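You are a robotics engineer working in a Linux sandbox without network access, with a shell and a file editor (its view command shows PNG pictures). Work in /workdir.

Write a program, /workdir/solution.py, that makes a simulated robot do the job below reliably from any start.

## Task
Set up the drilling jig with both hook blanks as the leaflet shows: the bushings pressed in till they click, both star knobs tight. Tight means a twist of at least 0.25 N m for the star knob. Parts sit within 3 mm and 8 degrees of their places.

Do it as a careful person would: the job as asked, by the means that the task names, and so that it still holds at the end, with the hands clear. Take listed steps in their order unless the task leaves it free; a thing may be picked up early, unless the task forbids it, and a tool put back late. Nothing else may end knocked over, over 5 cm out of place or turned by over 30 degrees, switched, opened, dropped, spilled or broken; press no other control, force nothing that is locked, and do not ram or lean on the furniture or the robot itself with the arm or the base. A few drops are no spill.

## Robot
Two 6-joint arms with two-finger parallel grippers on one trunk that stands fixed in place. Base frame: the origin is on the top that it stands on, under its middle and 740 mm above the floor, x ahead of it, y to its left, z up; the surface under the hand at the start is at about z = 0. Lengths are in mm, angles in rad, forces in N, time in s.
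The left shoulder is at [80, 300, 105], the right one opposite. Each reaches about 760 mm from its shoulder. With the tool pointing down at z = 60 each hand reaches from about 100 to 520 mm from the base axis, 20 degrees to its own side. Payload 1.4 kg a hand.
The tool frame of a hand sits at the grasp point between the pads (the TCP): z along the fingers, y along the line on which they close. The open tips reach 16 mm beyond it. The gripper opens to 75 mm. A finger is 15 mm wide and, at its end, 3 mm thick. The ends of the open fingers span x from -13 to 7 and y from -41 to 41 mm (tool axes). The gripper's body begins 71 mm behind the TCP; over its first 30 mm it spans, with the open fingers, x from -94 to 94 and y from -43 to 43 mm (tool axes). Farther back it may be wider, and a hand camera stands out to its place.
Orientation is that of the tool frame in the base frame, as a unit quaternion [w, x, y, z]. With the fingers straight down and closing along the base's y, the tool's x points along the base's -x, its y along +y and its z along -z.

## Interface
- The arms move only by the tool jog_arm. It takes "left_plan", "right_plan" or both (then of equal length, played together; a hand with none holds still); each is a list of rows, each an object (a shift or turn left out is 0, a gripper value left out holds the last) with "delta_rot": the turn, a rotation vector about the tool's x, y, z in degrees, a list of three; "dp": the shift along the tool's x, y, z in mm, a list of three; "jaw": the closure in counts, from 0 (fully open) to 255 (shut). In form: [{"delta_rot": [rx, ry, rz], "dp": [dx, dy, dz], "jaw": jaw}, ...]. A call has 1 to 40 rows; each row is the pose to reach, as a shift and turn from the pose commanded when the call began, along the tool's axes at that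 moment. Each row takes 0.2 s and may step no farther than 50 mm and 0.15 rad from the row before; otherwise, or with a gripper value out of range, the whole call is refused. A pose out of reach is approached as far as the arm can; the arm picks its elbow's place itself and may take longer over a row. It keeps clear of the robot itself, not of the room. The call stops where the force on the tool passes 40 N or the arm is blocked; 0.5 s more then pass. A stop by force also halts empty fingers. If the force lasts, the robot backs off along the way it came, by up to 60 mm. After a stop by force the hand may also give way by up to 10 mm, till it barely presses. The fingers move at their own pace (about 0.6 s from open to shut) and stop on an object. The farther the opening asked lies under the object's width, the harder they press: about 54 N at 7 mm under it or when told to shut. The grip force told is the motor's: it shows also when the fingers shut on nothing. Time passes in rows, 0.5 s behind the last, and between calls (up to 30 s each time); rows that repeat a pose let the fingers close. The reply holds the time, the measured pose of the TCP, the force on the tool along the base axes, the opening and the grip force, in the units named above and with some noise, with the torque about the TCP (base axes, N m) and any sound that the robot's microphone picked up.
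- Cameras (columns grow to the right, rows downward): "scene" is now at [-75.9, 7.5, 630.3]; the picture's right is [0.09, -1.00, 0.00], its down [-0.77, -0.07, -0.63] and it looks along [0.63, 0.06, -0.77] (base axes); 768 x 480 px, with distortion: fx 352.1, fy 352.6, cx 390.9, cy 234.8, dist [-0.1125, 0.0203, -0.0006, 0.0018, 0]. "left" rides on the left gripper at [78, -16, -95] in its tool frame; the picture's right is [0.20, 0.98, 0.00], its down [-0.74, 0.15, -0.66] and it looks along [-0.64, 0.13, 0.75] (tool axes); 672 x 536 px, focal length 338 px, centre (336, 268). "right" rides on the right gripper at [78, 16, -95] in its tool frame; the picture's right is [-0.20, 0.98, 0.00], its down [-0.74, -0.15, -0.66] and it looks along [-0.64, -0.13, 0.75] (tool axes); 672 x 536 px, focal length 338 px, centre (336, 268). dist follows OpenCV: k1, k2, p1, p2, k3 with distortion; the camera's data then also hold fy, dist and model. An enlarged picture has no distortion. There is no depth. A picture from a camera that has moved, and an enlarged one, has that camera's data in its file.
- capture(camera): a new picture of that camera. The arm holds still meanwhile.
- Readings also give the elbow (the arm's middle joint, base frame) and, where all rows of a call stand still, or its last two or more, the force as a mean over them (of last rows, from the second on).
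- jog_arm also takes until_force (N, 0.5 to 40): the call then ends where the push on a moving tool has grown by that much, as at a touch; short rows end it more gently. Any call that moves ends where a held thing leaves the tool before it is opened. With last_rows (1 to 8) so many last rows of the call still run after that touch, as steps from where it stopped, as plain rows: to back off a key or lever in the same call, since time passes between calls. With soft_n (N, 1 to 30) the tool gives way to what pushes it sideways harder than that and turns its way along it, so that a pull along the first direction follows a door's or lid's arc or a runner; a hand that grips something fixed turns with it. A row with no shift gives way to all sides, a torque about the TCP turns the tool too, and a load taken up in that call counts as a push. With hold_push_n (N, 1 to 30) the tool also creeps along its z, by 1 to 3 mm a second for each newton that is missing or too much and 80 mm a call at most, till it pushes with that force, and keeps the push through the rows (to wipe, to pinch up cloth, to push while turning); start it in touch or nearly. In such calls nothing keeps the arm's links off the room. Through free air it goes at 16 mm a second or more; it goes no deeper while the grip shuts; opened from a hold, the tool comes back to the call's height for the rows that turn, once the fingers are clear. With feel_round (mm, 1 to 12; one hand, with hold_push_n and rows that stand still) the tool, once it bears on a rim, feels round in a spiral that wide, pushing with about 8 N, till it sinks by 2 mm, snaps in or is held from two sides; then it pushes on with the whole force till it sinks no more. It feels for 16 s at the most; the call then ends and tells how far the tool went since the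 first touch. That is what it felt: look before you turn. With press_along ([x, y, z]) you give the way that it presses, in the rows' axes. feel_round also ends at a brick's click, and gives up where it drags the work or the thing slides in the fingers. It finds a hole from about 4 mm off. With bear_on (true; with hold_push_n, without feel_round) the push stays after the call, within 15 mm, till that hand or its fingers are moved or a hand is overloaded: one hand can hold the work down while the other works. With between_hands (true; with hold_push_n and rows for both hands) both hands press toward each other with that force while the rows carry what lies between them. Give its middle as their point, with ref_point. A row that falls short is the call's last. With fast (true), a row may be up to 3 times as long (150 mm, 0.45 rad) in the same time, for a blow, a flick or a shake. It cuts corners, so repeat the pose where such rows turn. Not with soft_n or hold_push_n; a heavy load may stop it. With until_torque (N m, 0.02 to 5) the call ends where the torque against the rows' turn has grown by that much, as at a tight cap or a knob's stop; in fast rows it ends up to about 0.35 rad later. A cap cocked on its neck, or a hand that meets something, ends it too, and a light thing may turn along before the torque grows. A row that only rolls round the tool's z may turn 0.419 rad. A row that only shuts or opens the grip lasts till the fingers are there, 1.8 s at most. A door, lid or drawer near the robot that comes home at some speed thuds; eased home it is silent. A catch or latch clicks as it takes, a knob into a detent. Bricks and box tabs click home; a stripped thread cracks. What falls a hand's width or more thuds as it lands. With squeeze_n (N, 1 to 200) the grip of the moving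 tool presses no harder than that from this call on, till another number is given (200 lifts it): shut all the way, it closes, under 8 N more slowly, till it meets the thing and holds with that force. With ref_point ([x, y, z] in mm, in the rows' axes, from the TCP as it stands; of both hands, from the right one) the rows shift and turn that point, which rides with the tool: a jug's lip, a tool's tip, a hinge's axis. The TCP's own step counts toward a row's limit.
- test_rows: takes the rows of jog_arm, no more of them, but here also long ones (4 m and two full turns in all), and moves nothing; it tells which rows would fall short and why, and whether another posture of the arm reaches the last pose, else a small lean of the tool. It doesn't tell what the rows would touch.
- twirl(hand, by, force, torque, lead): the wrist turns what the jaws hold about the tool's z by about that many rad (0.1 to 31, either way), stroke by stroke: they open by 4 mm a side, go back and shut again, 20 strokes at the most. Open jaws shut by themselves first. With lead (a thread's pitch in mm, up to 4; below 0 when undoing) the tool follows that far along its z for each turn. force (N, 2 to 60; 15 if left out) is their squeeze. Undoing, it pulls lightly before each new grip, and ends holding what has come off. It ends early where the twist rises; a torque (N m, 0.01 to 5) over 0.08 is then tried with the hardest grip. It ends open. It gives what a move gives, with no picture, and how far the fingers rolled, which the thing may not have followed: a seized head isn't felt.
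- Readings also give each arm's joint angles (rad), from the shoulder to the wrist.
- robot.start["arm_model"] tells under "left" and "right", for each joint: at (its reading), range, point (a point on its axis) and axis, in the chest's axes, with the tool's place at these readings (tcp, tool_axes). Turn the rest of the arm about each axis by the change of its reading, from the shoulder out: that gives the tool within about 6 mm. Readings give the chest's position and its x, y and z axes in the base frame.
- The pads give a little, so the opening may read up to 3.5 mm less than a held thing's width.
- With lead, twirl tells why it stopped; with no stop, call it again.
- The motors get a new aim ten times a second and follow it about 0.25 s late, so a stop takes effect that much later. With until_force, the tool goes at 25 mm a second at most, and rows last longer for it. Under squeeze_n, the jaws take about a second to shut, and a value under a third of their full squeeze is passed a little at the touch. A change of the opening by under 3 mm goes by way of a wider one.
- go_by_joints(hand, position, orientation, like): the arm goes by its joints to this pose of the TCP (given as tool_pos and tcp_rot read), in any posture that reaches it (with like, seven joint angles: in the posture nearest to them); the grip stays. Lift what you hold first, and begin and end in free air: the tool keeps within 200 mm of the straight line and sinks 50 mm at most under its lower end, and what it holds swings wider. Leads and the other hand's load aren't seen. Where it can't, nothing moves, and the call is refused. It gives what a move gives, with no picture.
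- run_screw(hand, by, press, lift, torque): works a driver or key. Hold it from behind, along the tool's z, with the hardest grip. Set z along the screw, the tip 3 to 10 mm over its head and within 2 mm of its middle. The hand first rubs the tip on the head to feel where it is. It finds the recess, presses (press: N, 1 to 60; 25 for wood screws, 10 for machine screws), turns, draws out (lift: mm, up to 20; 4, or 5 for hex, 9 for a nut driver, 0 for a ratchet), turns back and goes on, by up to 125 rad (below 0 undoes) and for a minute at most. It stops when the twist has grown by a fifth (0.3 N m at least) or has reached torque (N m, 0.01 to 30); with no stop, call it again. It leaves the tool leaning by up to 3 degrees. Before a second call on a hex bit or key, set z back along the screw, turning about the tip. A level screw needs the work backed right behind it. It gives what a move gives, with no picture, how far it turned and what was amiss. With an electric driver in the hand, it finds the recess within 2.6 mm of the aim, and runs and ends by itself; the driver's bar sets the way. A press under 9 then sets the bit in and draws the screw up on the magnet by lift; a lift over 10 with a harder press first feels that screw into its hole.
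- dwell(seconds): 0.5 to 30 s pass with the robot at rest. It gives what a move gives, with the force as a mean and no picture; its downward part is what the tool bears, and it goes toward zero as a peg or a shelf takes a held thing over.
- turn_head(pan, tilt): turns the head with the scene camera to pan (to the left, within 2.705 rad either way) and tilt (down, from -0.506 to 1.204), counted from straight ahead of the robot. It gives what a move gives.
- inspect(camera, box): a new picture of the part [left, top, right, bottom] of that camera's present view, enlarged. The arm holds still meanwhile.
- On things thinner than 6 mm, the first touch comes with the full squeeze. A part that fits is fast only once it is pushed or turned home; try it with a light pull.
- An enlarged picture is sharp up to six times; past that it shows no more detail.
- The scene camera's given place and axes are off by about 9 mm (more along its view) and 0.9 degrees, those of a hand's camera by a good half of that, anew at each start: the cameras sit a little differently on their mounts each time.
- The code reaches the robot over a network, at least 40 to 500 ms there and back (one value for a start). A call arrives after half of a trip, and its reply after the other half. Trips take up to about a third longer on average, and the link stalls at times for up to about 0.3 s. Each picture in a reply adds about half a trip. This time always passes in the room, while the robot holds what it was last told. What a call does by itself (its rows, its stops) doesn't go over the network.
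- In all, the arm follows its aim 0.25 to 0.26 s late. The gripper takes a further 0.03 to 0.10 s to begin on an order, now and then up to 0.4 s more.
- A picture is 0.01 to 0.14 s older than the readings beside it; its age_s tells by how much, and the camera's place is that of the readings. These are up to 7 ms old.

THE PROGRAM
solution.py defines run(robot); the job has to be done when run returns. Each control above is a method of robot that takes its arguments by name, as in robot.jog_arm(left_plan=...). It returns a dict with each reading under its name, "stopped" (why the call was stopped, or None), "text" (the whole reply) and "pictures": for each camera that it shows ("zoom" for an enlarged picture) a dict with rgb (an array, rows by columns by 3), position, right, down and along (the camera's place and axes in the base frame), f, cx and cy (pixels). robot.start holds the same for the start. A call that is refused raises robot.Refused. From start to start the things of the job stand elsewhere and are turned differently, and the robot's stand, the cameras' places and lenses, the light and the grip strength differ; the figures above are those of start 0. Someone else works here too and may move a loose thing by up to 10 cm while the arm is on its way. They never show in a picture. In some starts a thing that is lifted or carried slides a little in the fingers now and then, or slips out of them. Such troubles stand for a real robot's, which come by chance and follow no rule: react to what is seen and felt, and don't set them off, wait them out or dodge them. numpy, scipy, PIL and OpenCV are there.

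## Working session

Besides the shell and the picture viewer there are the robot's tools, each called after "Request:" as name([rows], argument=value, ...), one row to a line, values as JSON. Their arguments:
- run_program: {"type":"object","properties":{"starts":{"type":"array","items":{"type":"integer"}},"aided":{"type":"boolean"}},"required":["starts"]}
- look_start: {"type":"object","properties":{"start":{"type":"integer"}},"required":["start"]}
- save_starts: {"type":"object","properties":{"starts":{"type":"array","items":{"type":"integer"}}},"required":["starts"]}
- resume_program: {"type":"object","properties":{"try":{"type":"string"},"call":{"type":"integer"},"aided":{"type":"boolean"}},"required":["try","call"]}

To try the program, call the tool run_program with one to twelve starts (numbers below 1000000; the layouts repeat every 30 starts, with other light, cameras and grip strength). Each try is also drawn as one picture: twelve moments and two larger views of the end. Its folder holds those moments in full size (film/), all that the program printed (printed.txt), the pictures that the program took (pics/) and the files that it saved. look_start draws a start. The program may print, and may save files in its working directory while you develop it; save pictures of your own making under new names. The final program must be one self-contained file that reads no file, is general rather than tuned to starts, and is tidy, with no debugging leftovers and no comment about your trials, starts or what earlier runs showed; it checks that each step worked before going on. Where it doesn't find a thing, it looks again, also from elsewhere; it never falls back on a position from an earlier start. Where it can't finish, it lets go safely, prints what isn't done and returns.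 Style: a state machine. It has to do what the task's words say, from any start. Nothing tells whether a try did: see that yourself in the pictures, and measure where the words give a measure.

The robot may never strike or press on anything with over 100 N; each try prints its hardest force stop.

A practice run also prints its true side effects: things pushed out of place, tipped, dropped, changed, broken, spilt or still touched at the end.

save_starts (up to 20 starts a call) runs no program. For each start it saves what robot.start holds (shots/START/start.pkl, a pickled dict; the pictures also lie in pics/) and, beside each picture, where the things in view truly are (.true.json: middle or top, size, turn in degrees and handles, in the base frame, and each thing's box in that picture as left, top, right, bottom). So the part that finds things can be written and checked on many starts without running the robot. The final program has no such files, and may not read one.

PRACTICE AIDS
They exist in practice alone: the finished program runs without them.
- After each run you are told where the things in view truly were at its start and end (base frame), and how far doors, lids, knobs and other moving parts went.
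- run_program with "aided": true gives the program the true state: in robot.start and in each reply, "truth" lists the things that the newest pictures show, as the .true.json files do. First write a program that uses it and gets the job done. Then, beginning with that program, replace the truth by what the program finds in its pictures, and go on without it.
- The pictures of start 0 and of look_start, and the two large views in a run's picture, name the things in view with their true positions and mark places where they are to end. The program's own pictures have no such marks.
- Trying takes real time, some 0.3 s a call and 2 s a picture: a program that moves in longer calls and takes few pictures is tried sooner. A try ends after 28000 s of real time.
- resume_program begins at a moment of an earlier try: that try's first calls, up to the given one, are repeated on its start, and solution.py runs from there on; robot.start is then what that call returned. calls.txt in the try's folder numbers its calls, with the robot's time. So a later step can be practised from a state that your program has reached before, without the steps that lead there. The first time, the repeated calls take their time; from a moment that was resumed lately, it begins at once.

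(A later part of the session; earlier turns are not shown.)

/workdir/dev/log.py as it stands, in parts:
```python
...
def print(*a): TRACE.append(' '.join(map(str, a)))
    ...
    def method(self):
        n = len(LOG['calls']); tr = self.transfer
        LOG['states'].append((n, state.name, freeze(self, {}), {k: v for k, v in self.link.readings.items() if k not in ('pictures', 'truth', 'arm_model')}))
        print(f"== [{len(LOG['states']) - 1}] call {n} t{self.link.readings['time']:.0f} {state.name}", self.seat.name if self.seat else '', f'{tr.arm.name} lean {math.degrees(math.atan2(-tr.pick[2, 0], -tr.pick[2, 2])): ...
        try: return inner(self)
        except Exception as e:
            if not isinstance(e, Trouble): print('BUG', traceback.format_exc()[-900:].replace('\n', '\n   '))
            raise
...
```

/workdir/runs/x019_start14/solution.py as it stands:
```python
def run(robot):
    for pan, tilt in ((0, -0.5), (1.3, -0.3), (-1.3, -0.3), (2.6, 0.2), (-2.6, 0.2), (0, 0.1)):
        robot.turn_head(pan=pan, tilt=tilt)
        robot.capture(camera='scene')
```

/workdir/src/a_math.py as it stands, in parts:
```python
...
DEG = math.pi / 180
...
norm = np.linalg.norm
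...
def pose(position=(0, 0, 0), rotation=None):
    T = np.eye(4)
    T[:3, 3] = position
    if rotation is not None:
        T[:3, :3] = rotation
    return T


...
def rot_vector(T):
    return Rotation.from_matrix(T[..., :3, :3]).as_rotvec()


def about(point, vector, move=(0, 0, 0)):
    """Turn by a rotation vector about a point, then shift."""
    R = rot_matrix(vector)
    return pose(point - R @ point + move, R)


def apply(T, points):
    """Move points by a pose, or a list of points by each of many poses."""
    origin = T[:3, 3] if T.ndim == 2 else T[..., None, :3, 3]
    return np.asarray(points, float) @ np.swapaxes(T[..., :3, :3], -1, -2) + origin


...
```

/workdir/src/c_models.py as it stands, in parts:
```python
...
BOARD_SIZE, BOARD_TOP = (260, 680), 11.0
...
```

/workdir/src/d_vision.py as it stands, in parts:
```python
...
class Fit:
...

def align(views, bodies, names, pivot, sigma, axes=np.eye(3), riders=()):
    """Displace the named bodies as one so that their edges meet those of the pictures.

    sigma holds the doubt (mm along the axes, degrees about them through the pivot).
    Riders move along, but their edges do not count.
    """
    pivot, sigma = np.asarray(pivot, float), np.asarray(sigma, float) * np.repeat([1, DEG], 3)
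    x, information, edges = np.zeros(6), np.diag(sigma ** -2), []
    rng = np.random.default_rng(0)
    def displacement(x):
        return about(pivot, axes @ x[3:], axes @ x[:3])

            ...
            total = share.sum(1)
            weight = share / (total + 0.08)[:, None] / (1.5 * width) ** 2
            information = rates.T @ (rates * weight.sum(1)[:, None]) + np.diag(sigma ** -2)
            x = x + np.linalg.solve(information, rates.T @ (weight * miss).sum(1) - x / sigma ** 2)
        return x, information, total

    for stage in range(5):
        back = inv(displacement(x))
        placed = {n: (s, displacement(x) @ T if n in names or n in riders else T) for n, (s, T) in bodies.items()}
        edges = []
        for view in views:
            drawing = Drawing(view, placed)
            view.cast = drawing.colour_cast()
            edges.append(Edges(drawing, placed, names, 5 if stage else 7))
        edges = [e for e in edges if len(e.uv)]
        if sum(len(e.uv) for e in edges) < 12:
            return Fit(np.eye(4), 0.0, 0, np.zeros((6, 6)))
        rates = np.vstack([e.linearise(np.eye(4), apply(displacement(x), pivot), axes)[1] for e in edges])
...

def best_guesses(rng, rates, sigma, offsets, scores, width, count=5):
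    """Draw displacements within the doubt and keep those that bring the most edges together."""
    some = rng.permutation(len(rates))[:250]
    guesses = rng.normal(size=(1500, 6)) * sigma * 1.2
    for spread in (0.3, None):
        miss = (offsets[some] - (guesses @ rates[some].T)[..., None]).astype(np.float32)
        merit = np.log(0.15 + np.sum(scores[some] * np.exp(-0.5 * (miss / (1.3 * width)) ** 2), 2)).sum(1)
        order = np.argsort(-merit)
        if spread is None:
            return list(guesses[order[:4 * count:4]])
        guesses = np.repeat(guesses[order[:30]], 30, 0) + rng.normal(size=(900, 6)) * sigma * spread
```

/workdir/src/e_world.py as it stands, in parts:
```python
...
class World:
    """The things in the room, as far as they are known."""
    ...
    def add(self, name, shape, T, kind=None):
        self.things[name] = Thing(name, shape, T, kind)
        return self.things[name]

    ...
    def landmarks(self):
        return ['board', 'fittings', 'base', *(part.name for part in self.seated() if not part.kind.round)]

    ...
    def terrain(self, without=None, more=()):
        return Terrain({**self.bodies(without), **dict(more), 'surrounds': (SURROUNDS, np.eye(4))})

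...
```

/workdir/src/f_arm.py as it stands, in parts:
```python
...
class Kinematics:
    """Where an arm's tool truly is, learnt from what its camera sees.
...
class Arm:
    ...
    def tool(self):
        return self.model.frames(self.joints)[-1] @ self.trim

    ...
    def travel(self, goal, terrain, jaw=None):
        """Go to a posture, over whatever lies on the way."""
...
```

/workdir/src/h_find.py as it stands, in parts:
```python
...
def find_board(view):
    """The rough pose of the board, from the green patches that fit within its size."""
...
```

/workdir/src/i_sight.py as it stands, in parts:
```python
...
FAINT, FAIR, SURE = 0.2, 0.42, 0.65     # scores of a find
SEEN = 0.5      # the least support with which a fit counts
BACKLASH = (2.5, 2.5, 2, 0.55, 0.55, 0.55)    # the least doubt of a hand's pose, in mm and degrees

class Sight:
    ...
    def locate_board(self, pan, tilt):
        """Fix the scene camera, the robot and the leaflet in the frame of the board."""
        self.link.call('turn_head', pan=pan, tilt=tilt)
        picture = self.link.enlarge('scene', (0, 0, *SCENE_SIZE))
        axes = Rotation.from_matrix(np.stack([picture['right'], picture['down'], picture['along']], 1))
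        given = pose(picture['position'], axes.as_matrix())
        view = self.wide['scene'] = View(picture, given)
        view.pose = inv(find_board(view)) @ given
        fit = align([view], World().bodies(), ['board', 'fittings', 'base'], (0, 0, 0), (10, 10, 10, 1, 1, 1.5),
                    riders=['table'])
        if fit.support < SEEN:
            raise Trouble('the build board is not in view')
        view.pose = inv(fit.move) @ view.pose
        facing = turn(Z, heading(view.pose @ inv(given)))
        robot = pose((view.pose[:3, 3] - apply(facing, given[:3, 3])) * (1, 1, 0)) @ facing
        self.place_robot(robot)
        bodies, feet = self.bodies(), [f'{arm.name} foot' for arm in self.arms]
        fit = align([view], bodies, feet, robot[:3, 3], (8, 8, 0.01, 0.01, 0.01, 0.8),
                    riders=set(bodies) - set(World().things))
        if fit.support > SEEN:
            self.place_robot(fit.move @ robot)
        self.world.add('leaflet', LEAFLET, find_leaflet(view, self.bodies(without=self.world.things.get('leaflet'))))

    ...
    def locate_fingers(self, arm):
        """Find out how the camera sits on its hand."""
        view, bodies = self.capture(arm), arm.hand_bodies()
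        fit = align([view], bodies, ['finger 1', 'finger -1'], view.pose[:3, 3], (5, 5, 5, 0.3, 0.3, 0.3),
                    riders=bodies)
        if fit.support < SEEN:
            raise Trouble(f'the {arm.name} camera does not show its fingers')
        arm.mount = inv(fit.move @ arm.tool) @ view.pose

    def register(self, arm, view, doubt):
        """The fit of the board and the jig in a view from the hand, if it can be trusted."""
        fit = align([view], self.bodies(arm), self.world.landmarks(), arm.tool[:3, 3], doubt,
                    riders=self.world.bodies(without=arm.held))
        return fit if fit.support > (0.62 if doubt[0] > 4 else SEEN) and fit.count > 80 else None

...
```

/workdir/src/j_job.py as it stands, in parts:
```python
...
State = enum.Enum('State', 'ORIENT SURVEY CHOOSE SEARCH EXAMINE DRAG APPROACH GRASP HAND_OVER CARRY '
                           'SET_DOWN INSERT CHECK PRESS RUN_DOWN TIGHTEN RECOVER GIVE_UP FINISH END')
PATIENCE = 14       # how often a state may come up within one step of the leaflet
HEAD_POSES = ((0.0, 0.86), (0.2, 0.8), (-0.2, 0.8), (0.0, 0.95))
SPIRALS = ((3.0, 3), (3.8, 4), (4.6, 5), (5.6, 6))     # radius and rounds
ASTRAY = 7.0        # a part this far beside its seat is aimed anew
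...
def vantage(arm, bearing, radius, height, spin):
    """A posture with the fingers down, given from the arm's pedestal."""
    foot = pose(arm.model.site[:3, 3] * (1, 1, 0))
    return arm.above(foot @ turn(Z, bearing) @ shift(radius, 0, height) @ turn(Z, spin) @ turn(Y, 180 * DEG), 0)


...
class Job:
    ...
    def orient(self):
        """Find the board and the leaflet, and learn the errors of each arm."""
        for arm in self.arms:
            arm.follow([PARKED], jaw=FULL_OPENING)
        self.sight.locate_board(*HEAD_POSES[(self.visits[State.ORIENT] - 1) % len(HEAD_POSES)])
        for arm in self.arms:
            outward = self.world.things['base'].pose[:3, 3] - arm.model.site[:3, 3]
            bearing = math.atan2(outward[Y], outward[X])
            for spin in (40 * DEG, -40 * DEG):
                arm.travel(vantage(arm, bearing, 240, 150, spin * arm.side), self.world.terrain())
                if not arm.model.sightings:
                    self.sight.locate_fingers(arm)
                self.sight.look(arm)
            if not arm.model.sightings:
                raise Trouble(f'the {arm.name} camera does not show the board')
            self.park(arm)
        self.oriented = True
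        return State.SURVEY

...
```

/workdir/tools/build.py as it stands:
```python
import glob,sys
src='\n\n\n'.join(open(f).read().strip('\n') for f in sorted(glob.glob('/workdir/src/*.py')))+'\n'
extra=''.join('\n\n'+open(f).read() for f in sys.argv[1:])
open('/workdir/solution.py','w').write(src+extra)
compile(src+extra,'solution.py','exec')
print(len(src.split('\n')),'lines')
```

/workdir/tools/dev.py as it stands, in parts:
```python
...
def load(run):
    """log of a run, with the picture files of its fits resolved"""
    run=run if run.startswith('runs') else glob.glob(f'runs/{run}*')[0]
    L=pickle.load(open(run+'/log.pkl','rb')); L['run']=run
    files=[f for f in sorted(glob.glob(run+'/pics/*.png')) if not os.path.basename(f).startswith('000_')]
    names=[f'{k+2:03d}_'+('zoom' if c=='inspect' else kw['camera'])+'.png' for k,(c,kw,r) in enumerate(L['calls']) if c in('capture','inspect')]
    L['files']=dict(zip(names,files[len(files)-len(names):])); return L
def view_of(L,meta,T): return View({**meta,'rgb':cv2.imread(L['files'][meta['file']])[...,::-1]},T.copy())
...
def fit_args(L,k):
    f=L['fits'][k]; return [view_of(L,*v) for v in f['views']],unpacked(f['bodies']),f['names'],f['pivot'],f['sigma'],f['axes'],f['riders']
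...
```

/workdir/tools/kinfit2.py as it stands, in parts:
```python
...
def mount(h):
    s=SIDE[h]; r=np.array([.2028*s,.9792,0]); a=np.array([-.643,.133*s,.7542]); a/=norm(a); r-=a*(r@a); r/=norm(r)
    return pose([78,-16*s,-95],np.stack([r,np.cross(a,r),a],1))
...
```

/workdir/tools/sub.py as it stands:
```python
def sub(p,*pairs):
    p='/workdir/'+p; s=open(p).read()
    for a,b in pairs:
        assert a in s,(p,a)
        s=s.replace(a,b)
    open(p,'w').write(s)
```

View /tmp/m.png

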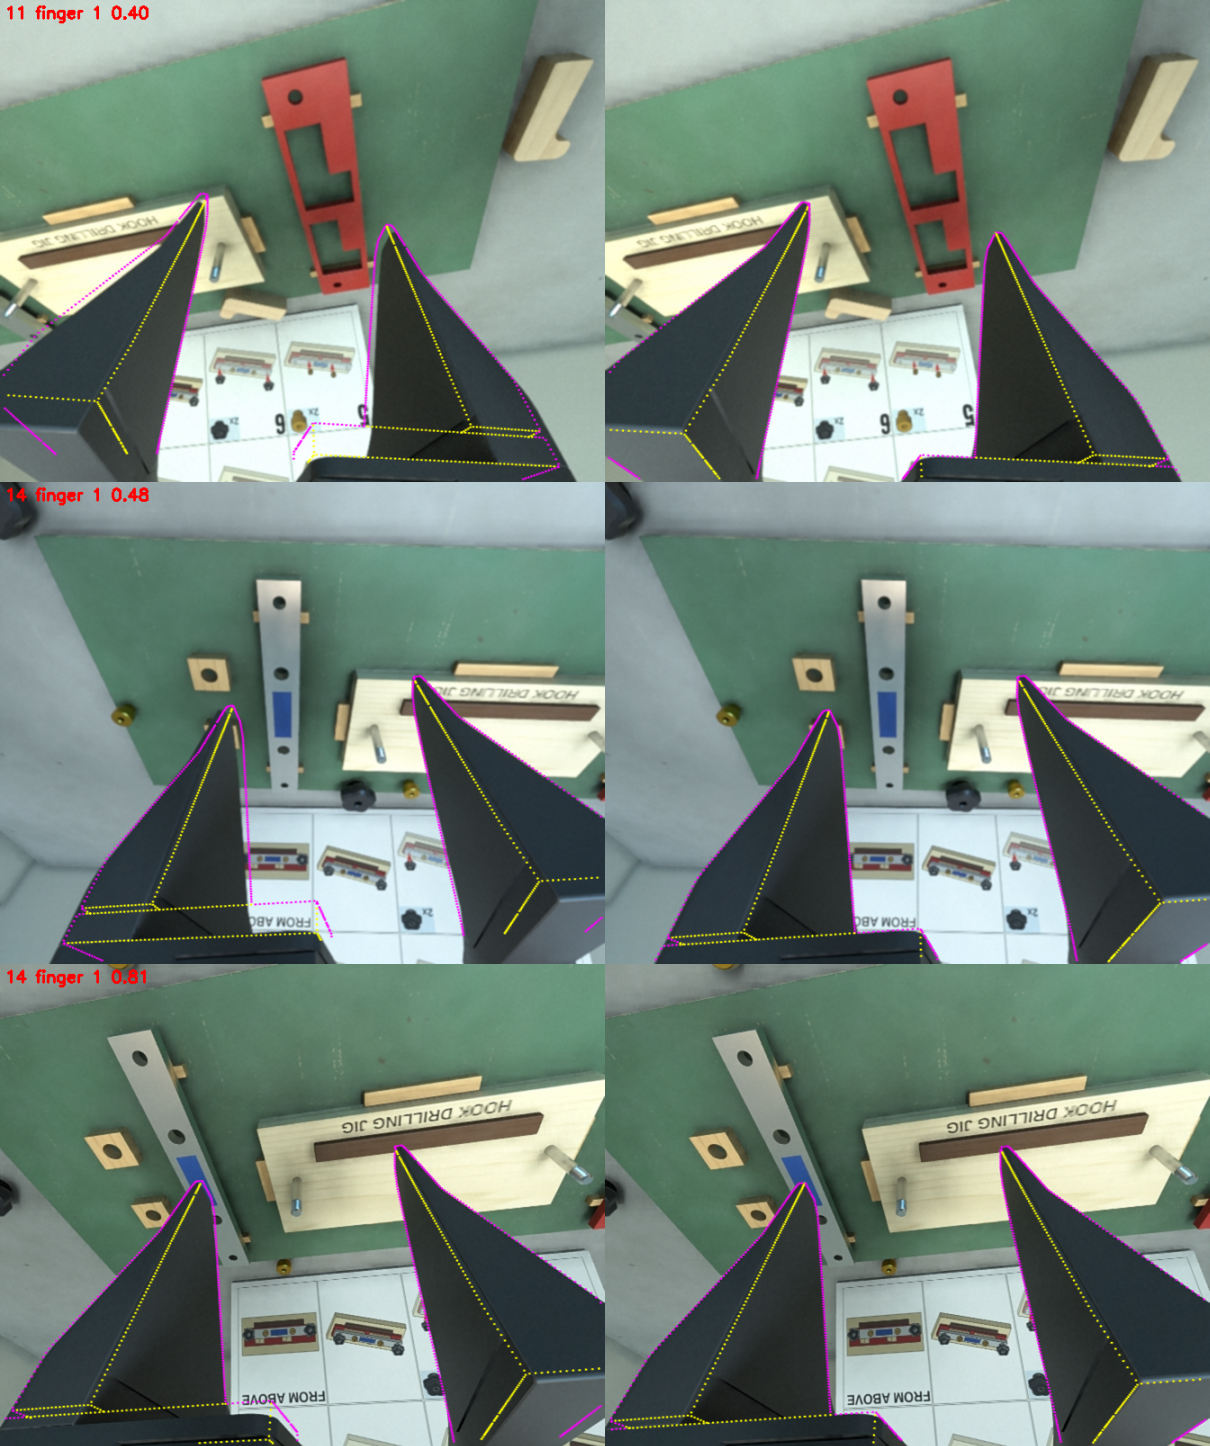

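```bash
cd /workdir && cat > /tmp/stats.py <<'E'
exec(open('/workdir/tools/dev.py').read())
seen=set(); R={'finger':[], 'scene':[], 'feet':[], 'first':[], 'second':[]}
for run in sorted(glob.glob('runs/0[2-4]*_start*'),reverse=True):
    n=int(run.split('start')[1])
    if n in seen or not os.path.exists(run+'/log.pkl'): continue
    try: L=pickle.load(open(run+'/log.pkl','rb'))
    except Exception as e: continue
    F=L.get('fits',[])
    if len(F)<17 or F[0]['names'][0]!='board' or F[11]['names'][0]!='finger 1' or F[14]['names'][0]!='finger 1': continue
    seen.add(n)
    def mv(f,ax=None):
        ax=np.eye(3) if ax is None else ax
        return np.r_[n,f['support'],f['count'],(apply(f['move'],f['pivot'])-f['pivot'])@ax,rot_vector(f['move'])@ax/DEG]
    R['scene'].append(mv(F[0])); R['feet'].append(mv(F[1]))
    for k in (11,14):
        R['finger'].append(mv(F[k],F[k]['views'][0][1][:3,:3])); R['first'].append(mv(F[k+1])); R['second'].append(mv(F[k+2]))
print(len(seen))
for k,v in R.items():
    v=np.array(v); print(k,'\n mean',v.mean(0)[1:],'\n std ',v.std(0)[1:],'\n min ',v.min(0)[1:],'\n max ',v.max(0)[1:]); print(' lowest support',v[np.argsort(v[:,1])[:4]])
pickle.dump(sorted(seen),open('/tmp/seen.pkl','wb'))
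E
OMP_NUM_THREADS=1 python /tmp/stats.py
```

```text
108
finger 
 mean [  0.93 281.    -0.05   0.39  -1.    -0.21  -0.01   0.02] 
 std  [ 0.03 13.68  3.12  2.97  6.17  0.3   0.36  0.28] 
 min  [  0.48 250.    -9.16  -6.37 -16.57  -1.13  -0.89  -0.96] 
 max  [  0.97 316.     8.96   7.7   11.69   0.49   1.06   0.86]
 lowest support [[360.     0.48 281.     5.54   1.68  -7.47  -1.12   0.95   0.86]
 [366.     0.81 295.    -2.74   0.93 -16.57  -0.26   0.26   0.05]
 [ 18.     0.89 297.    -2.33  -2.74  -5.67   0.2    0.04   0.62]
 [125.     0.9  284.     1.97   5.71  -5.51  -0.18   0.05  -0.06]]
scene 
 mean [  0.82 596.12   1.71  -0.19  -1.89  -0.04  -0.09  -0.06] 
 std  [ 0.03 42.39  5.53  2.16  8.54  0.48  0.52  0.31] 
 min  [  0.76 508.   -13.07  -6.73 -26.96  -1.42  -1.25  -0.91] 
 max  [  0.89 725.    18.53   8.68  19.57   1.29   1.46   0.82]
 lowest support [[378.     0.76 716.     0.82  -0.65   0.32   0.12   0.22   0.06]
 [ 62.     0.77 580.     4.94  -0.83  -8.16  -0.16   0.64  -0.06]
 [ 92.     0.77 699.     4.64   1.28  -5.94  -0.9    0.38  -0.38]
 [373.     0.77 593.     5.    -0.42  -6.92  -0.18  -0.51  -0.08]]
feet 
 mean [ 1.   70.53  0.27 -0.5   0.    0.   -0.    0.06] 
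 std  [0.   7.47 6.96 5.79 0.   0.   0.   0.51] 
 min  [  1.    46.   -13.51 -12.58   0.    -0.    -0.    -1.39] 
 max  [ 1.   85.   19.32 14.28  0.    0.   -0.    1.36]
 lowest support [[381.     1.    73.    -6.36  -7.16   0.    -0.    -0.    -0.47]
 [378.     1.    46.    -9.21   2.73   0.     0.    -0.    -0.23]
 [376.     1.    63.     2.39  -6.16   0.    -0.    -0.     1.1 ]
 [374.     1.    72.    -4.99  -2.64   0.    -0.    -0.    -0.05]]
first 
 mean [  0.83 718.09   0.5   -1.77  -0.14  -0.49   0.67   0.18] 
 std  [  0.05 105.2    2.56   6.07   1.23   1.63   2.14   2.73] 
 min  [  0.71 356.    -5.48 -21.51 -10.13  -3.85  -4.3   -8.27] 
 max  [  0.93 878.     7.66  19.04   2.54   5.14   6.48   7.62]
 lowest support [[116.     0.71 377.    -4.33  -2.67   2.13  -3.09   2.2   -0.51]
 [ 14.     0.71 661.     0.58  -6.67  -0.15  -1.28  -1.26   1.13]
 [ 46.     0.71 515.    -3.57  -6.6    1.42  -3.49   0.76   1.79]
 [190.     0.73 621.     0.97  -1.89  -0.55   0.32  -0.82   1.99]]
second 
 mean [  0.82 685.69   0.05  -0.13   0.56  -0.08  -0.17   0.01] 
 std  [ 0.05 94.17  1.05  0.95  0.51  0.25  0.16  0.16] 
 min  [ 0.66 28.   -1.37 -2.23 -0.66 -0.75 -0.62 -0.4 ] 
 max  [  1.   845.    13.13   4.04   2.22   0.81   0.26   0.47]
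 lowest support [[ 26.     0.66 375.    -0.2   -0.27  -0.33   0.09   0.06   0.06]
 [  7.     0.69 513.    -0.29  -0.13   0.86  -0.03  -0.21  -0.17]
 [341.     0.7  468.    -0.37  -1.02   1.22  -0.25  -0.28  -0.  ]
 [116.     0.7  434.    -0.75  -1.37  -0.08  -0.06  -0.08  -0.07]]
```

```bash
cd /workdir && python - <<'E'
exec(open('/workdir/tools/sub.py').read())
sub('src/d_vision.py',
("""        placed = {n: (s, displacement(x) @ T if n in names or n in riders else T) for n, (s, T) in bodies.items()}
""","""        placed = displaced(bodies, {*names, *riders}, displacement(x))
"""),
("""def align(views, bodies""","""def displaced(bodies, names, move):
    return {name: (shape, move @ T if name in names else T) for name, (shape, T) in bodies.items()}


def align(views, bodies"""),
("""def best_guesses(""",'''def align_widely(views, bodies, names, pivot, sigma, axes=np.eye(3), riders=()):
    """Like align, but begun also from far out on each axis of the doubt, and repeated from where it ends."""
    fits, spread = [], np.diag(sigma) * np.repeat([1, DEG], 3)
    for x in np.vstack([np.zeros(6), 2 * spread, -2 * spread]):
        move = about(pivot, axes @ x[3:], axes @ x[:3])
        for _ in range(2):
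            fit = align(views, displaced(bodies, {*names, *riders}, move), names, apply(move, pivot), sigma, axes, riders)
            move = fit.move @ move
        fits.append(replace(fit, move=move))
    return max(fits, key=lambda fit: fit.count * (fit.support - 0.5))


def best_guesses('''))
E
cat > /tmp/basin.py <<'E'
exec(open('/workdir/tools/dev.py').read())
which,part,N=sys.argv[1],int(sys.argv[2]),int(sys.argv[3])
runs={}
for run in sorted(glob.glob('runs/0[3-4]*_start*')):
    if os.path.exists(run+'/log.pkl'): runs[int(run.split('start')[1])]=run
seen=[n for n in pickle.load(open('/tmp/seen.pkl','rb')) if n in runs and n not in (360,366)]
rng=np.random.default_rng(part); res=[]
TRUE={'finger':(3,3,6.3,.3,.3,.3),'scene':(5,5,10,.5,.5,.5),'feet':(7,6,0,0,0,.5),'first':(2.6,6,1.5,1.7,2.2,2.7)}[which]
for n in rng.permutation(seen)[:N]:
    L=load(runs[n]); k={'finger':rng.choice([11,14]),'scene':0,'feet':1,'first':rng.choice([12,15])}[which]
    views,bodies,names,pivot,sigma,axes,riders=fit_args(L,k); M=L['fits'][k]['move']; mov={*names,*riders}
    good=displaced(bodies,mov,M); p=apply(M,pivot); cam=views[0].pose
    g=rng.normal(size=6)*(np.array(TRUE)>0); g[rng.choice(np.flatnonzero(np.array(TRUE)>=np.r_[[max(TRUE[:3])]*3,[1.5]*3]))]=rng.choice([-1,1])*rng.uniform(3,4.2); x=g*TRUE
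    ax=cam[:3,:3] if which in('finger','scene') else np.eye(3); c=cam[:3,3] if which in('finger','scene') else p
    D=about(c,ax@x[3:]*DEG,ax@x[:3]); bad=displaced(good,mov,D); pv=apply(D,p) if which in('scene','feet') else pivot
    out=[]
    for fn,sg,a in ((align,sigma,axes),(align_widely,(4,4,8,.4,.4,.4) if which=='finger' else sigma,ax if which=='finger' else axes)):
        t=time.time(); f=fn(views,bad,names,pv,sg,a,riders); E=f.move@D
        out+= [f.support,norm(apply(E,p)-p),norm(rot_vector(E))/DEG,time.time()-t]
    res.append(out)
    if out[1]>1.5 or out[5]>1.5 or out[6]>.4: print(n,x,np.array(out))
res=np.array(res); print(which,'narrow bad',np.sum(res[:,1]>2),'wide bad',np.sum(res[:,5]>2),'of',len(res),'time',res[:,7].mean(),'wide median',np.median(res[:,4:7],0))
E
export OMP_NUM_THREADS=1; (python /tmp/basin.py finger 0 30; python /tmp/basin.py feet 0 30) > /tmp/b1.txt 2>&1 & (python /tmp/basin.py first 0 30; python /tmp/basin.py scene 0 25) > /tmp/b2.txt 2>&1; wait; cat /tmp/b1.txt /tmp/b2.txt
```

```text
62 [  5.47  -3.96 -22.9    0.28   0.01   0.6 ] [0.6  5.58 1.47 0.1  0.92 0.16 0.09 2.32]
44 [-1.13 -3.27 26.22  0.19  0.17  0.39] [0.51 7.39 2.19 0.08 0.92 0.14 0.06 2.24]
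164 [  4.72  -1.3  -25.12   0.07   0.31   0.05] [0.56 5.27 0.84 0.11 0.93 0.06 0.03 2.24]
24 [ -4.2    1.51 -19.21  -0.05  -0.32   0.26] [0.48 5.03 1.36 0.09 0.95 0.1  0.06 2.35]
363 [-6.75  1.16 25.92  0.03 -0.02  0.06] [0.45 6.21 0.83 0.07 0.94 0.03 0.02 1.89]
92 [-2.31 -4.27 21.08 -0.17 -0.31 -0.31] [0.52 7.49 2.28 0.08 0.93 0.11 0.06 2.49]
165 [ -0.87   0.25 -21.78  -0.15  -0.    -0.45] [0.55 4.61 1.16 0.09 0.95 0.08 0.05 2.33]
28 [ -7.19   1.54 -25.56  -0.16  -0.07   0.54] [ 0.35 11.5   1.6   0.1   0.96  0.09  0.05  2.39]
27 [-0.15 -0.85 23.98 -0.38 -0.18 -0.14] [0.5  7.65 2.41 0.09 0.93 0.05 0.03 2.24]
337 [-1.84 -4.82 24.39  0.24 -0.14  0.05] [0.44 6.22 0.82 0.08 0.94 0.14 0.08 2.03]
342 [  0.41   6.93 -19.86   0.17  -0.06   0.17] [0.53 5.47 1.52 0.1  0.93 0.11 0.05 2.35]
125 [ -0.46  -1.42 -22.6   -0.21  -0.44   0.36] [0.5  4.17 1.04 0.11 0.95 0.04 0.02 2.38]
23 [-3.55 -5.31 25.81 -0.93 -0.34  0.39] [0.52 7.45 2.19 0.07 0.93 0.12 0.07 2.01]
181 [  5.28   0.6  -22.1    0.77  -0.1   -0.37] [ 0.35 11.6   1.34  0.1   0.95  0.06  0.03  2.39]
341 [ -3.21  -3.01 -24.07   0.22  -0.35  -0.43] [0.49 5.13 1.31 0.1  0.94 0.04 0.03 2.6 ]
373 [-11.32   0.78 -21.02  -0.04  -0.19   0.02] [0.6  4.89 0.87 0.1  0.94 0.11 0.07 2.45]
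163 [  3.69  -3.32 -21.38   0.05  -0.24  -0.09] [0.52 5.51 1.67 0.11 0.92 0.12 0.05 2.61]
finger narrow bad 17 wide bad 0 of 30 time 2.2954028367996218 wide median [0.94 0.11 0.05]
93 [-25.2   3.8  -0.    0.    0.    0.5] [ 0.35 14.77  0.53  0.06  1.    0.01  0.    1.64]
62 [-25.45  -7.92  -0.     0.     0.     1.  ] [ 0.39 23.96  1.52  0.05  1.    0.14  0.01  1.23]
44 [29.13 -6.55 -0.    0.    0.    0.65] [ 0.48 30.27  0.64  0.05  1.    0.14  0.02  1.26]
164 [-27.91  -2.6   -0.     0.     0.     0.08] [ 0.3  23.69  0.07  0.06  1.    0.01  0.    1.6 ]
363 [28.8   2.32 -0.    0.   -0.    0.1 ] [ 0.33 30.34  0.86  0.06  1.    0.05  0.    1.27]
152 [23.03  4.36  0.    0.    0.    0.42] [ 0.51 21.54  0.81  0.05  1.    0.07  0.01  1.32]
92 [23.42 -8.54  0.   -0.   -0.   -0.52] [ 0.54 26.78  0.17  0.07  1.    0.01  0.01  1.69]
109 [-22.22  -0.08   0.     0.     0.    -1.18] [0.83 9.25 2.14 0.06 1.   0.   0.   1.57]
349 [-24.07   2.3    0.    -0.    -0.    -0.05] [ 0.64 17.18  0.04  0.05  1.    0.    0.    1.48]
165 [-24.2    0.5   -0.    -0.    -0.    -0.74] [0.69 6.43 1.42 0.07 1.   0.01 0.   1.51]
28 [-28.4    3.08  -0.    -0.    -0.     0.91] [ 0.29 20.85  0.79  0.07  1.    0.09  0.03  1.71]
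186 [-29.05   9.88   0.     0.     0.     0.46] [ 0.55 17.03  0.06  0.06  1.    0.04  0.    1.49]
81 [22.4   6.17 -0.   -0.   -0.   -0.52] [ 0.42 17.65  0.07  0.05  1.    0.05  0.    1.25]
345 [-29.25   3.12  -0.     0.     0.    -0.24] [ 0.31 23.07  0.11  0.06  1.    0.04  0.01  1.6 ]
27 [26.65 -1.7   0.   -0.   -0.   -0.24] [ 0.54 26.52  0.11  0.07  1.    0.02  0.01  1.64]
337 [27.1  -9.63  0.    0.   -0.    0.08] [ 0.32 25.04  0.36  0.06  1.    0.02  0.01  1.6 ]
342 [-22.07  13.86  -0.     0.    -0.     0.28] [0.64 6.7  1.54 0.06 1.   0.05 0.02 1.6 ]
127 [-26.97  18.4   -0.    -0.    -0.     0.34] [ 0.35 12.27  0.11  0.06  1.    0.09  0.01  1.6 ]
125 [-25.11  -2.83  -0.    -0.    -0.     0.6 ] [ 0.36 17.53  0.89  0.06  1.    0.1   0.02  1.59]
23 [ 28.68 -10.61  -0.    -0.    -0.     0.65] [ 0.45 17.51  0.09  0.07  1.    0.03  0.    1.66]
181 [-24.55   1.2   -0.     0.    -0.    -0.61] [ 0.37 17.41  0.06  0.05  1.    0.08  0.01  1.27]
107 [24.04 -5.53  0.    0.   -0.    0.08] [ 0.36 18.24  0.17  0.06  1.    0.01  0.    1.73]
378 [-22.17  -6.4   -0.    -0.     0.    -0.31] [ 0.55 16.56  0.12  0.05  1.    0.05  0.01  1.42]
103 [-27.33  16.53   0.    -0.    -0.    -0.49] [ 0.23 27.07  0.48  0.07  1.    0.01  0.    1.72]
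131 [21.79  8.53  0.   -0.   -0.   -0.26] [ 0.45 17.49  0.03  0.06  1.    0.02  0.01  1.65]
341 [-26.75  -6.02  -0.     0.    -0.    -0.72] [ 0.33 17.93  0.23  0.07  1.    0.02  0.01  1.7 ]
338 [25.47 -1.75  0.   -0.    0.    0.6 ] [ 0.45 20.17  0.64  0.05  1.    0.06  0.03  1.31]
163 [-23.76  -6.63   0.     0.    -0.    -0.14] [ 0.6  17.37  0.04  0.06  1.    0.02  0.    1.68]
feet narrow bad 28 wide bad 0 of 30 time 1.5263373533884683 wide median [1.   0.03 0.01]
first narrow bad 0 wide bad 0 of 30 time 4.331229138374328 wide median [0.83 0.01 0.  ]
127 [ -4.34  15.33 -38.53  -1.01  -0.32   0.34] [ 0.53 21.62  1.72  0.1   0.82  0.02  0.02  2.29]
scene narrow bad 1 wide bad 0 of 25 time 2.2086888217926024 wide median [0.83 0.06 0.03]
```

```bash
cd /workdir && python - <<'E'
exec(open('/workdir/tools/sub.py').read())
sub('src/i_sight.py',
("""SEEN = 0.5      # the least support with which a fit counts
""","""SEEN, CLEAR = 0.5, 0.7      # the least support with which a fit counts, and one of a thing in plain view
"""),
("""        fit = align([view], World().bodies(), ['board', 'fittings', 'base'], (0, 0, 0), (10, 10, 10, 1, 1, 1.5),
                    riders=['table'])""",
"""        fit = align_widely([view], World().bodies(), ['board', 'fittings', 'base'], (0, 0, 0), (10, 10, 10, 1, 1, 1.5),
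                           riders=['table'])"""),
("""        fit = align([view], bodies, feet, robot[:3, 3], (8, 8, 0.01, 0.01, 0.01, 0.8),
                    riders=set(bodies) - set(World().things))
        if fit.support > SEEN:""",
"""        fit = align_widely([view], bodies, feet, robot[:3, 3], (8, 8, 0.01, 0.01, 0.01, 0.8),
                           riders=set(bodies) - set(World().things))
        if fit.support > CLEAR:"""),
("""        fit = align([view], bodies, ['finger 1', 'finger -1'], view.pose[:3, 3], (5, 5, 5, 0.3, 0.3, 0.3),
                    riders=bodies)
        if fit.support < SEEN:""",
"""        fit = align_widely([view], bodies, ['finger 1', 'finger -1'], view.pose[:3, 3], (4, 4, 8, 0.4, 0.4, 0.4),
                           view.pose[:3, :3], bodies)
        if fit.support < CLEAR:"""),
("""        fit = align([view], self.bodies(arm), self.world.landmarks(), arm.tool[:3, 3], doubt,
                    riders=self.world.bodies(without=arm.held))""",
"""        method = align if arm.model.sightings else align_widely
        fit = method([view], self.bodies(arm), self.world.landmarks(), arm.tool[:3, 3], doubt,
                     riders=self.world.bodies(without=arm.held))"""))
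sub('src/d_vision.py',
("""            fit = align(views, displaced(bodies, {*names, *riders}, move), names, apply(move, pivot), sigma, axes, riders)
""","""            moved = displaced(bodies, {*names, *riders}, move)
            fit = align(views, moved, names, apply(move, pivot), sigma, axes, riders)
"""))
sub('src/j_job.py',
("""HEAD_POSES = ((0.0, 0.86), (0.2, 0.8), (-0.2, 0.8), (0.0, 0.95))
""","""# Whence to take the first looks: the head's pan and tilt, and a hand's distance from its pedestal and its spin.
LOOKOUTS = ((0.0, 0.86, 240, 40), (0.2, 0.8, 200, 20), (-0.2, 0.8, 220, -55), (0.0, 0.95, 260, -25))
"""),
("""        self.sight.locate_board(*HEAD_POSES[(self.visits[State.ORIENT] - 1) % len(HEAD_POSES)])
""","""        pan, tilt, radius, spin = LOOKOUTS[(self.visits[State.ORIENT] - 1) % len(LOOKOUTS)]
        self.sight.locate_board(pan, tilt)
"""),
("""            for spin in (40 * DEG, -40 * DEG):
                arm.travel(vantage(arm, bearing, 240, 150, spin * arm.side), self.world.terrain())""",
"""            for sense in (arm.side, -arm.side):
                arm.travel(vantage(arm, bearing, radius, 150, sense * spin * DEG), self.world.terrain())"""))
E
cat > /tmp/marg.py <<'E'
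exec(open('/workdir/tools/dev.py').read())
runs={}
for run in sorted(glob.glob('runs/0[2-4]*_start*')):
    if os.path.exists(run+'/log.pkl'): runs[int(run.split('start')[1])]=run
rows=[]
_mar=cv2.minAreaRect; last=[]
def mar(p): r=_mar(p); last.append(np.sort(r[1])); return r
cv2.minAreaRect=mar
for n in pickle.load(open('/tmp/seen.pkl','rb')):
    try: L=load(runs[n])
    except Exception: continue
    F=L['fits']
    if len(F)<17 or F[0]['names'][0]!='board': continue
    meta=F[0]['views'][0][0]; given=pose(meta['position'],Rotation.from_matrix(np.stack([meta['right'],meta['down'],meta['along']],1)).as_matrix())
    v=view_of(L,meta,given); last.clear(); find_board(v)
    leaf=sorted([f['support'] for f in F[2:11]])
    rows.append([n,*last[0],*last[-1],leaf[-1],min(max(l[1] for l in last),2000)])
    rej=[l for l in last[:-1] if not np.all(l<np.add(BOARD_SIZE,45))]
    if rej and min(max(r-BOARD_SIZE) for r in rej)<150: print(n,'rejected',rej)
r=np.array(rows); print(len(r)); print('mean',r.mean(0),'\nstd',r.std(0),'\nmin',r.min(0),'\nmax',r.max(0)); print(r[np.argsort(r[:,5])[:5]]); print(r[np.argsort(-r[:,4])[:5]]);print(r[np.argsort(-r[:,3])[:5]]); print(r[np.argsort(r[:,4])[:5]])
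E
OMP_NUM_THREADS=1 python /tmp/marg.py; awk 'length>120{print FILENAME":"FNR": "$0}' src/*.py
```

```text
186 rejected [array([391.85, 685.86]), array([674.32, 685.86])]
108
mean [151.61 259.19 674.24 259.23 679.09   1.   947.96] 
std [124.86   4.69  29.49   4.68   9.71   0.01 416.83] 
min [  1.   244.17 503.02 244.17 653.56   0.91 653.56] 
max [ 381.    269.83  702.69  269.83  702.69    1.   2000.  ]
[[198.   252.81 668.3  252.81 668.3    0.91 668.3 ]
 [349.   263.47 670.17 263.47 670.17   0.95 670.17]
 [360.   255.05 668.   255.05 668.     0.97 668.  ]
 [  7.   252.48 664.86 252.48 664.86   0.97 664.86]
 [ 51.   261.21 682.52 261.21 682.52   0.98 682.52]]
[[107.   269.83 702.69 269.83 702.69   1.   702.69]
 [ 27.   261.35 681.59 261.35 702.23   0.99 702.23]
 [342.   269.1  701.73 269.1  701.73   0.99 953.62]
 [120.   268.75 701.59 268.75 701.59   1.   701.59]
 [ 13.   264.84 698.23 264.84 698.23   1.   698.23]]
[[ 107.    269.83  702.69  269.83  702.69    1.    702.69]
 [ 342.    269.1   701.73  269.1   701.73    0.99  953.62]
 [ 120.    268.75  701.59  268.75  701.59    1.    701.59]
 [ 109.    268.57  680.76  268.57  680.76    0.99  680.76]
 [ 116.    267.78  682.97  267.78  682.97    1.   1290.91]]
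[[353.   244.17 653.56 244.17 653.56   1.   653.56]
 [345.   248.93 657.45 248.93 657.45   1.   657.45]
 [ 90.   254.42 661.88 254.42 661.88   1.   661.88]
 [ 42.   250.74 663.56 250.74 663.56   1.   864.35]
 [253.   253.13 663.74 253.13 663.74   1.   663.74]]
```

```bash
cd /workdir && cat > dev/orient.py <<'E'
# ---- development only: go through every lookout from scratch, then stop
_orient = Job.orient
def orient(self):
    for arm in self.arms:
        fresh = Arm(self.link, arm.name, arm.side); arm.mount, arm.trim = fresh.mount, fresh.trim; arm.model = Kinematics(arm.side, arm.model.site)
    try:
        _orient(self)
        print('ok', *(np.r_[a.mount[:3, 3], a.model.errors[-3:] / DEG].round(1).tolist() for a in self.arms))
    except Trouble as e:
        print('FAILED', e)
    return State.ORIENT if self.visits[State.ORIENT] < 4 else State.FINISH
Job.orient = orient
E
python tools/build.py dev/log.py dev/orient.py
```

```text
2380 lines
```

Request:
run_program(starts=[360,362,366,372,378])

```text
start 360: the program ran to its end; ended at 202 s after 64 calls; force stops 0; side effects: none; picture: runs/043_start360/film.png
truly, at the start (base frame, mm): red nest plate middle [308.0, 248.0, 23.0], turned 0.0 degrees; guide bar middle [308.0, -132.0, 24.0], turned 0.0 degrees; hook blank middle [148.0, 134.0, 16.0], turned -14.0 degrees; hook blank middle [379.0, 426.0, 10.0], turned -16.0 degrees; drill bushing middle [318.0, -278.0, 20.0], turned 8.0 degrees; star knob middle [158.0, -303.0, 13.0], turned 145.0 degrees; drill bushing middle [415.0, 9.0, 20.0], turned -135.0 degrees; star knob middle [426.0, -50.0, 24.0], turned -115.0 degrees; jig base middle [323.0, 48.0, 41.0], turned -90.0 degrees; jig build board middle [308.0, 48.0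, 11.0], turned -90.0 degrees; drilling jig leaflet middle [577.0, 6.0, 133.0], turned -88.0 degrees
truly, at the end (base frame, mm): red nest plate middle [308.0, 248.0, 23.0], turned 0.0 degrees; guide bar middle [308.0, -132.0, 24.0], turned 0.0 degrees; hook blank middle [148.0, 134.0, 16.0], turned -14.0 degrees; hook blank middle [379.0, 426.0, 10.0], turned -16.0 degrees; drill bushing middle [318.0, -278.0, 20.0], turned 8.0 degrees; star knob middle [158.0, -303.0, 13.0], turned 145.0 degrees; drill bushing middle [415.0, 9.0, 20.0], turned -135.0 degrees; star knob middle [426.0, -50.0, 24.0], turned -115.0 degrees
ok [77.5, -14.3, -96.1, 0.1, 0.8, 0.8] [74.7, 9.9, -81.7, 1.6, 0.4, -0.1] / ok [77.6, -14.2, -96.1, 0.4, 1.0, 0.4] [74.7, 9.9, -81.7, 1.6, 0.3, -0.2] / ok [77.5, -14.0, -96.2, 0.3, 0.8, 0.6] [74.5, 10.0, -81.9, 1.1, -0.1, 0.0] / ok [77.5, -14.1, -96.2, 0.3, 1.1, 0.7] [74.6, 9.9, -81.8, 0.9, -0.0, -0.2] / Not done: the nest plate is not in place; the left blank is not in place; the right blank is not in place; the

start 362: the program ran to its end; ended at 221 s after 64 calls; force stops 0; side effects: none; picture: runs/043_start362/film.png
truly, at the start (base frame, mm): red nest plate middle [258.0, 98.0, 23.0], turned 0.0 degrees; guide bar middle [258.0, -282.0, 24.0], turned 0.0 degrees; hook blank middle [217.0, 269.0, 10.0], turned -8.0 degrees; hook blank middle [380.0, -13.0, 21.0], turned -125.0 degrees; drill bushing middle [367.0, -133.0, 20.0], turned 62.0 degrees; star knob middle [215.0, -476.0, 19.0], turned 3.0 degrees; drill bushing middle [164.0, -232.0, 20.0], turned 177.0 degrees; star knob middle [322.0, -465.0, 13.0], turned 59.0 degrees; drilling jig leaflet middle [528.0, -102.0, 133.0], turned -90.0 degrees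; jig base middle [273.0, -102.0, 41.0], turned -90.0 degrees; jig build board middle [258.0, -102.0, 11.0], turned -90.0 degrees
truly, at the end (base frame, mm): red nest plate middle [258.0, 98.0, 23.0], turned 0.0 degrees; guide bar middle [258.0, -282.0, 24.0], turned 0.0 degrees; hook blank middle [217.0, 269.0, 10.0], turned -8.0 degrees; hook blank middle [380.0, -13.0, 21.0], turned -125.0 degrees; drill bushing middle [367.0, -133.0, 20.0], turned 62.0 degrees; star knob middle [215.0, -476.0, 19.0], turned 3.0 degrees; drill bushing middle [164.0, -232.0, 20.0], turned 177.0 degrees; star knob middle [322.0, -465.0, 13.0], turned 59.0 degrees
ok [75.6, -14.8, -81.0, -0.7, 2.2, -0.7] [80.3, 18.4, -97.3, 1.2, 0.7, -0.4] / ok [75.5, -15.0, -81.0, -0.4, 2.3, -1.0] [80.3, 18.5, -97.3, 1.1, 1.2, -0.2] / ok [75.5, -14.9, -81.2, -0.7, 1.7, -0.8] [80.4, 18.2, -97.3, 1.2, 0.6, -0.2] / ok [75.5, -14.8, -81.1, -0.8, 1.9, -0.5] [80.3, 18.3, -97.3, 1.0, 1.2, -0.3] / Not done: the nest plate is not in place; the left blank is not in place; the right blank is not in place; the

start 366: the program ran to its end; ended at 217 s after 64 calls; force stops 0; side effects: none; picture: runs/043_start366/film.png
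truly, at the start (base frame, mm): red nest plate middle [308.0, 148.0, 23.0], turned 0.0 degrees; guide bar middle [308.0, -232.0, 24.0], turned 0.0 degrees; hook blank middle [463.0, 280.0, 10.0], turned -84.0 degrees; hook blank middle [387.0, 298.0, 18.0], turned 114.0 degrees; drill bushing middle [158.0, -225.0, 9.0], turned -7.0 degrees; drill bushing middle [449.0, -187.0, 9.0], turned -20.0 degrees; star knob middle [302.0, -438.0, 13.0], turned -56.0 degrees; jig base middle [323.0, -52.0, 41.0], turned -90.0 degrees; jig build board middle [308.0, -52.0, 11.0], turned -90.0 degrees; drilling jig leaflet middle [578.0, -52.0, 133.0], turned -90.0 degrees
truly, at the end (base frame, mm): red nest plate middle [308.0, 148.0, 23.0], turned 0.0 degrees; guide bar middle [308.0, -232.0, 24.0], turned 0.0 degrees; hook blank middle [463.0, 280.0, 10.0], turned -84.0 degrees; hook blank middle [387.0, 298.0, 18.0], turned 114.0 degrees; drill bushing middle [158.0, -225.0, 9.0], turned -7.0 degrees; star knob middle [169.0, -413.0, 13.0], turned 58.0 degrees; drill bushing middle [449.0, -187.0, 9.0], turned -20.0 degrees; star knob middle [302.0, -438.0, 13.0], turned -56.0 degrees
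ok [68.6, -19.6, -86.1, -0.1, 0.2, 4.0] [67.2, 16.7, -79.8, 0.5, -0.8, 0.5] / ok [68.6, -19.5, -86.1, -0.1, 0.5, 3.0] [67.3, 16.6, -79.8, 1.0, -0.2, 0.9] / ok [68.5, -19.4, -86.2, -0.0, -0.4, 4.1] [67.2, 16.7, -80.0, 0.7, -0.9, 0.2] / ok [68.6, -19.3, -86.2, -0.2, 0.2, 3.9] [67.3, 16.7, -79.8, 0.6, -0.5, 0.5] / Not done: the nest plate is not in place; the left blank is not in place; the right blank is not in place; the

start 372: the program ran to its end; ended at 220 s after 64 calls; force stops 0; side effects: none; picture: runs/043_start372/film.png
truly, at the start (base frame, mm): red nest plate middle [358.0, 348.0, 23.0], turned 0.0 degrees; guide bar middle [358.0, -32.0, 24.0], turned 0.0 degrees; hook blank middle [239.0, 260.0, 21.0], turned -33.0 degrees; hook blank middle [395.0, 484.0, 21.0], turned -62.0 degrees; drill bushing middle [203.0, -155.0, 9.0], turned -171.0 degrees; star knob middle [260.0, 68.0, 24.0], turned -131.0 degrees; drill bushing middle [316.0, -148.0, 20.0], turned -144.0 degrees; star knob middle [337.0, -246.0, 13.0], turned -158.0 degrees; jig base middle [373.0, 148.0, 41.0], turned -90.0 degrees; jig build board middle [358.0, 148.0, 11.0], turned -90.0 degrees; drilling jig leaflet middle [615.0, 162.0, 133.0], turned -91.0 degrees
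truly, at the end (base frame, mm): red nest plate middle [358.0, 348.0, 23.0], turned 0.0 degrees; guide bar middle [358.0, -32.0, 24.0], turned 0.0 degrees; hook blank middle [239.0, 260.0, 21.0], turned -33.0 degrees; hook blank middle [395.0, 484.0, 21.0], turned -62.0 degrees; drill bushing middle [203.0, -155.0, 9.0], turned -171.0 degrees; star knob middle [260.0, 68.0, 24.0], turned -131.0 degrees; drill bushing middle [316.0, -148.0, 20.0], turned -144.0 degrees; star knob middle [337.0, -246.0, 13.0], turned -158.0 degrees
ok [82.8, -14.7, -102.9, -1.6, 0.5, -0.1] [79.6, 17.5, -91.5, 3.4, -1.9, 2.2] / ok [82.7, -14.5, -103.0, -1.7, 0.8, -0.1] [79.6, 17.4, -91.6, 3.7, -1.7, 1.8] / ok [82.5, -14.4, -103.2, -1.8, 0.5, 0.4] [79.4, 17.5, -91.8, 3.4, -1.5, 1.6] / ok [82.6, -14.5, -103.1, -1.3, 0.3, 0.3] [79.6, 17.2, -91.5, 3.6, -1.1, 1.6] / Not done: the nest plate is not in place; the left blank is not in place; the right blank is not in place; the

start 378: the program ran to its end; ended at 199 s after 64 calls; force stops 0; side effects: none; picture: runs/043_start378/film.png
truly, at the start (base frame, mm): red nest plate middle [258.0, 148.0, 23.0], turned 0.0 degrees; guide bar middle [258.0, -232.0, 24.0], turned 0.0 degrees; hook blank middle [374.0, 301.0, 18.0], turned -101.0 degrees; hook blank middle [294.0, 273.0, 21.0], turned -139.0 degrees; drill bushing middle [332.0, -402.0, 10.0], turned 10.0 degrees; star knob middle [160.0, -315.0, 24.0], turned -130.0 degrees; drill bushing middle [367.0, -424.0, 9.0], turned -99.0 degrees; star knob middle [271.0, -372.0, 24.0], turned -136.0 degrees; drilling jig leaflet middle [513.0, 30.0, 133.0], turned -89.0 degrees; jig base middle [273.0, -52.0, 41.0], turned -90.0 degrees; jig build board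 middle [258.0, -52.0, 11.0], turned -90.0 degrees
truly, at the end (base frame, mm): red nest plate middle [258.0, 148.0, 23.0], turned 0.0 degrees; guide bar middle [258.0, -232.0, 24.0], turned 0.0 degrees; hook blank middle [374.0, 301.0, 18.0], turned -101.0 degrees; hook blank middle [294.0, 273.0, 21.0], turned -139.0 degrees; drill bushing middle [332.0, -402.0, 10.0], turned 10.0 degrees; star knob middle [160.0, -315.0, 24.0], turned -130.0 degrees; drill bushing middle [367.0, -424.0, 9.0], turned -99.0 degrees; star knob middle [271.0, -372.0, 24.0], turned -136.0 degrees
ok [77.8, -19.8, -95.9, 1.1, 0.7, -3.5] [70.7, 14.5, -88.6, 0.9, -0.9, -1.4] / ok [77.8, -19.9, -95.8, 1.2, 1.3, -3.3] [70.7, 14.4, -88.7, 1.1, -0.6, -1.7] / ok [77.8, -19.8, -95.9, 1.0, 1.0, -4.1] [70.7, 14.6, -88.6, 1.6, -1.4, -1.6] / ok [77.8, -19.9, -95.9, 0.9, 0.5, -3.6] [70.8, 14.5, -88.6, 1.4, -1.2, -1.7] / Not done: the nest plate is not in place; the left blank is not in place; the right blank is not in place; the
```

Request:
save_starts(starts=[400,401,402,403,404,405,406,407,408,409,410,411,412,413,414,415,416,417,418,419])

```text
shots/400: start.pkl, pics/000_scene.true.json, pics/000_right.true.json, pics/000_left.true.json
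shots/401: start.pkl, pics/000_scene.true.json, pics/000_right.true.json, pics/000_left.true.json
shots/402: start.pkl, pics/000_scene.true.json, pics/000_right.true.json, pics/000_left.true.json
shots/403: start.pkl, pics/000_scene.true.json, pics/000_right.true.json, pics/000_left.true.json
shots/404: start.pkl, pics/000_scene.true.json, pics/000_right.true.json, pics/000_left.true.json
shots/405: start.pkl, pics/000_scene.true.json, pics/000_right.true.json, pics/000_left.true.json
shots/406: start.pkl, pics/000_scene.true.json, pics/000_right.true.json, pics/000_left.true.json
shots/407: start.pkl, pics/000_scene.true.json, pics/000_right.true.json, pics/000_left.true.json
shots/408: start.pkl, pics/000_scene.true.json, pics/000_right.true.json, pics/000_left.true.json
shots/409: start.pkl, pics/000_scene.true.json, pics/000_right.true.json, pics/000_left.true.json
shots/410: start.pkl, pics/000_scene.true.json, pics/000_right.true.json, pics/000_left.true.json
shots/411: start.pkl, pics/000_scene.true.json, pics/000_right.true.json, pics/000_left.true.json
shots/412: start.pkl, pics/000_scene.true.json, pics/000_right.true.json, pics/000_left.true.json
shots/413: start.pkl, pics/000_scene.true.json, pics/000_right.true.json, pics/000_left.true.json
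shots/414: start.pkl, pics/000_scene.true.json, pics/000_right.true.json, pics/000_left.true.json
shots/415: start.pkl, pics/000_scene.true.json, pics/000_right.true.json, pics/000_left.true.json
shots/416: start.pkl, pics/000_scene.true.json, pics/000_right.true.json, pics/000_left.true.json
shots/417: start.pkl, pics/000_scene.true.json, pics/000_right.true.json, pics/000_left.true.json
shots/418: start.pkl, pics/000_scene.true.json, pics/000_right.true.json, pics/000_left.true.json
shots/419: start.pkl, pics/000_scene.true.json, pics/000_right.true.json, pics/000_left.true.json
```

```bash
cd /workdir; cp -r src /tmp/src_043; ls shots | wc -l; du -sh shots/400; df -h /workdir | tail -1
```

```text
40
4.6M	shots/400
/dev/vda        252G   12G   71G  14% /
```

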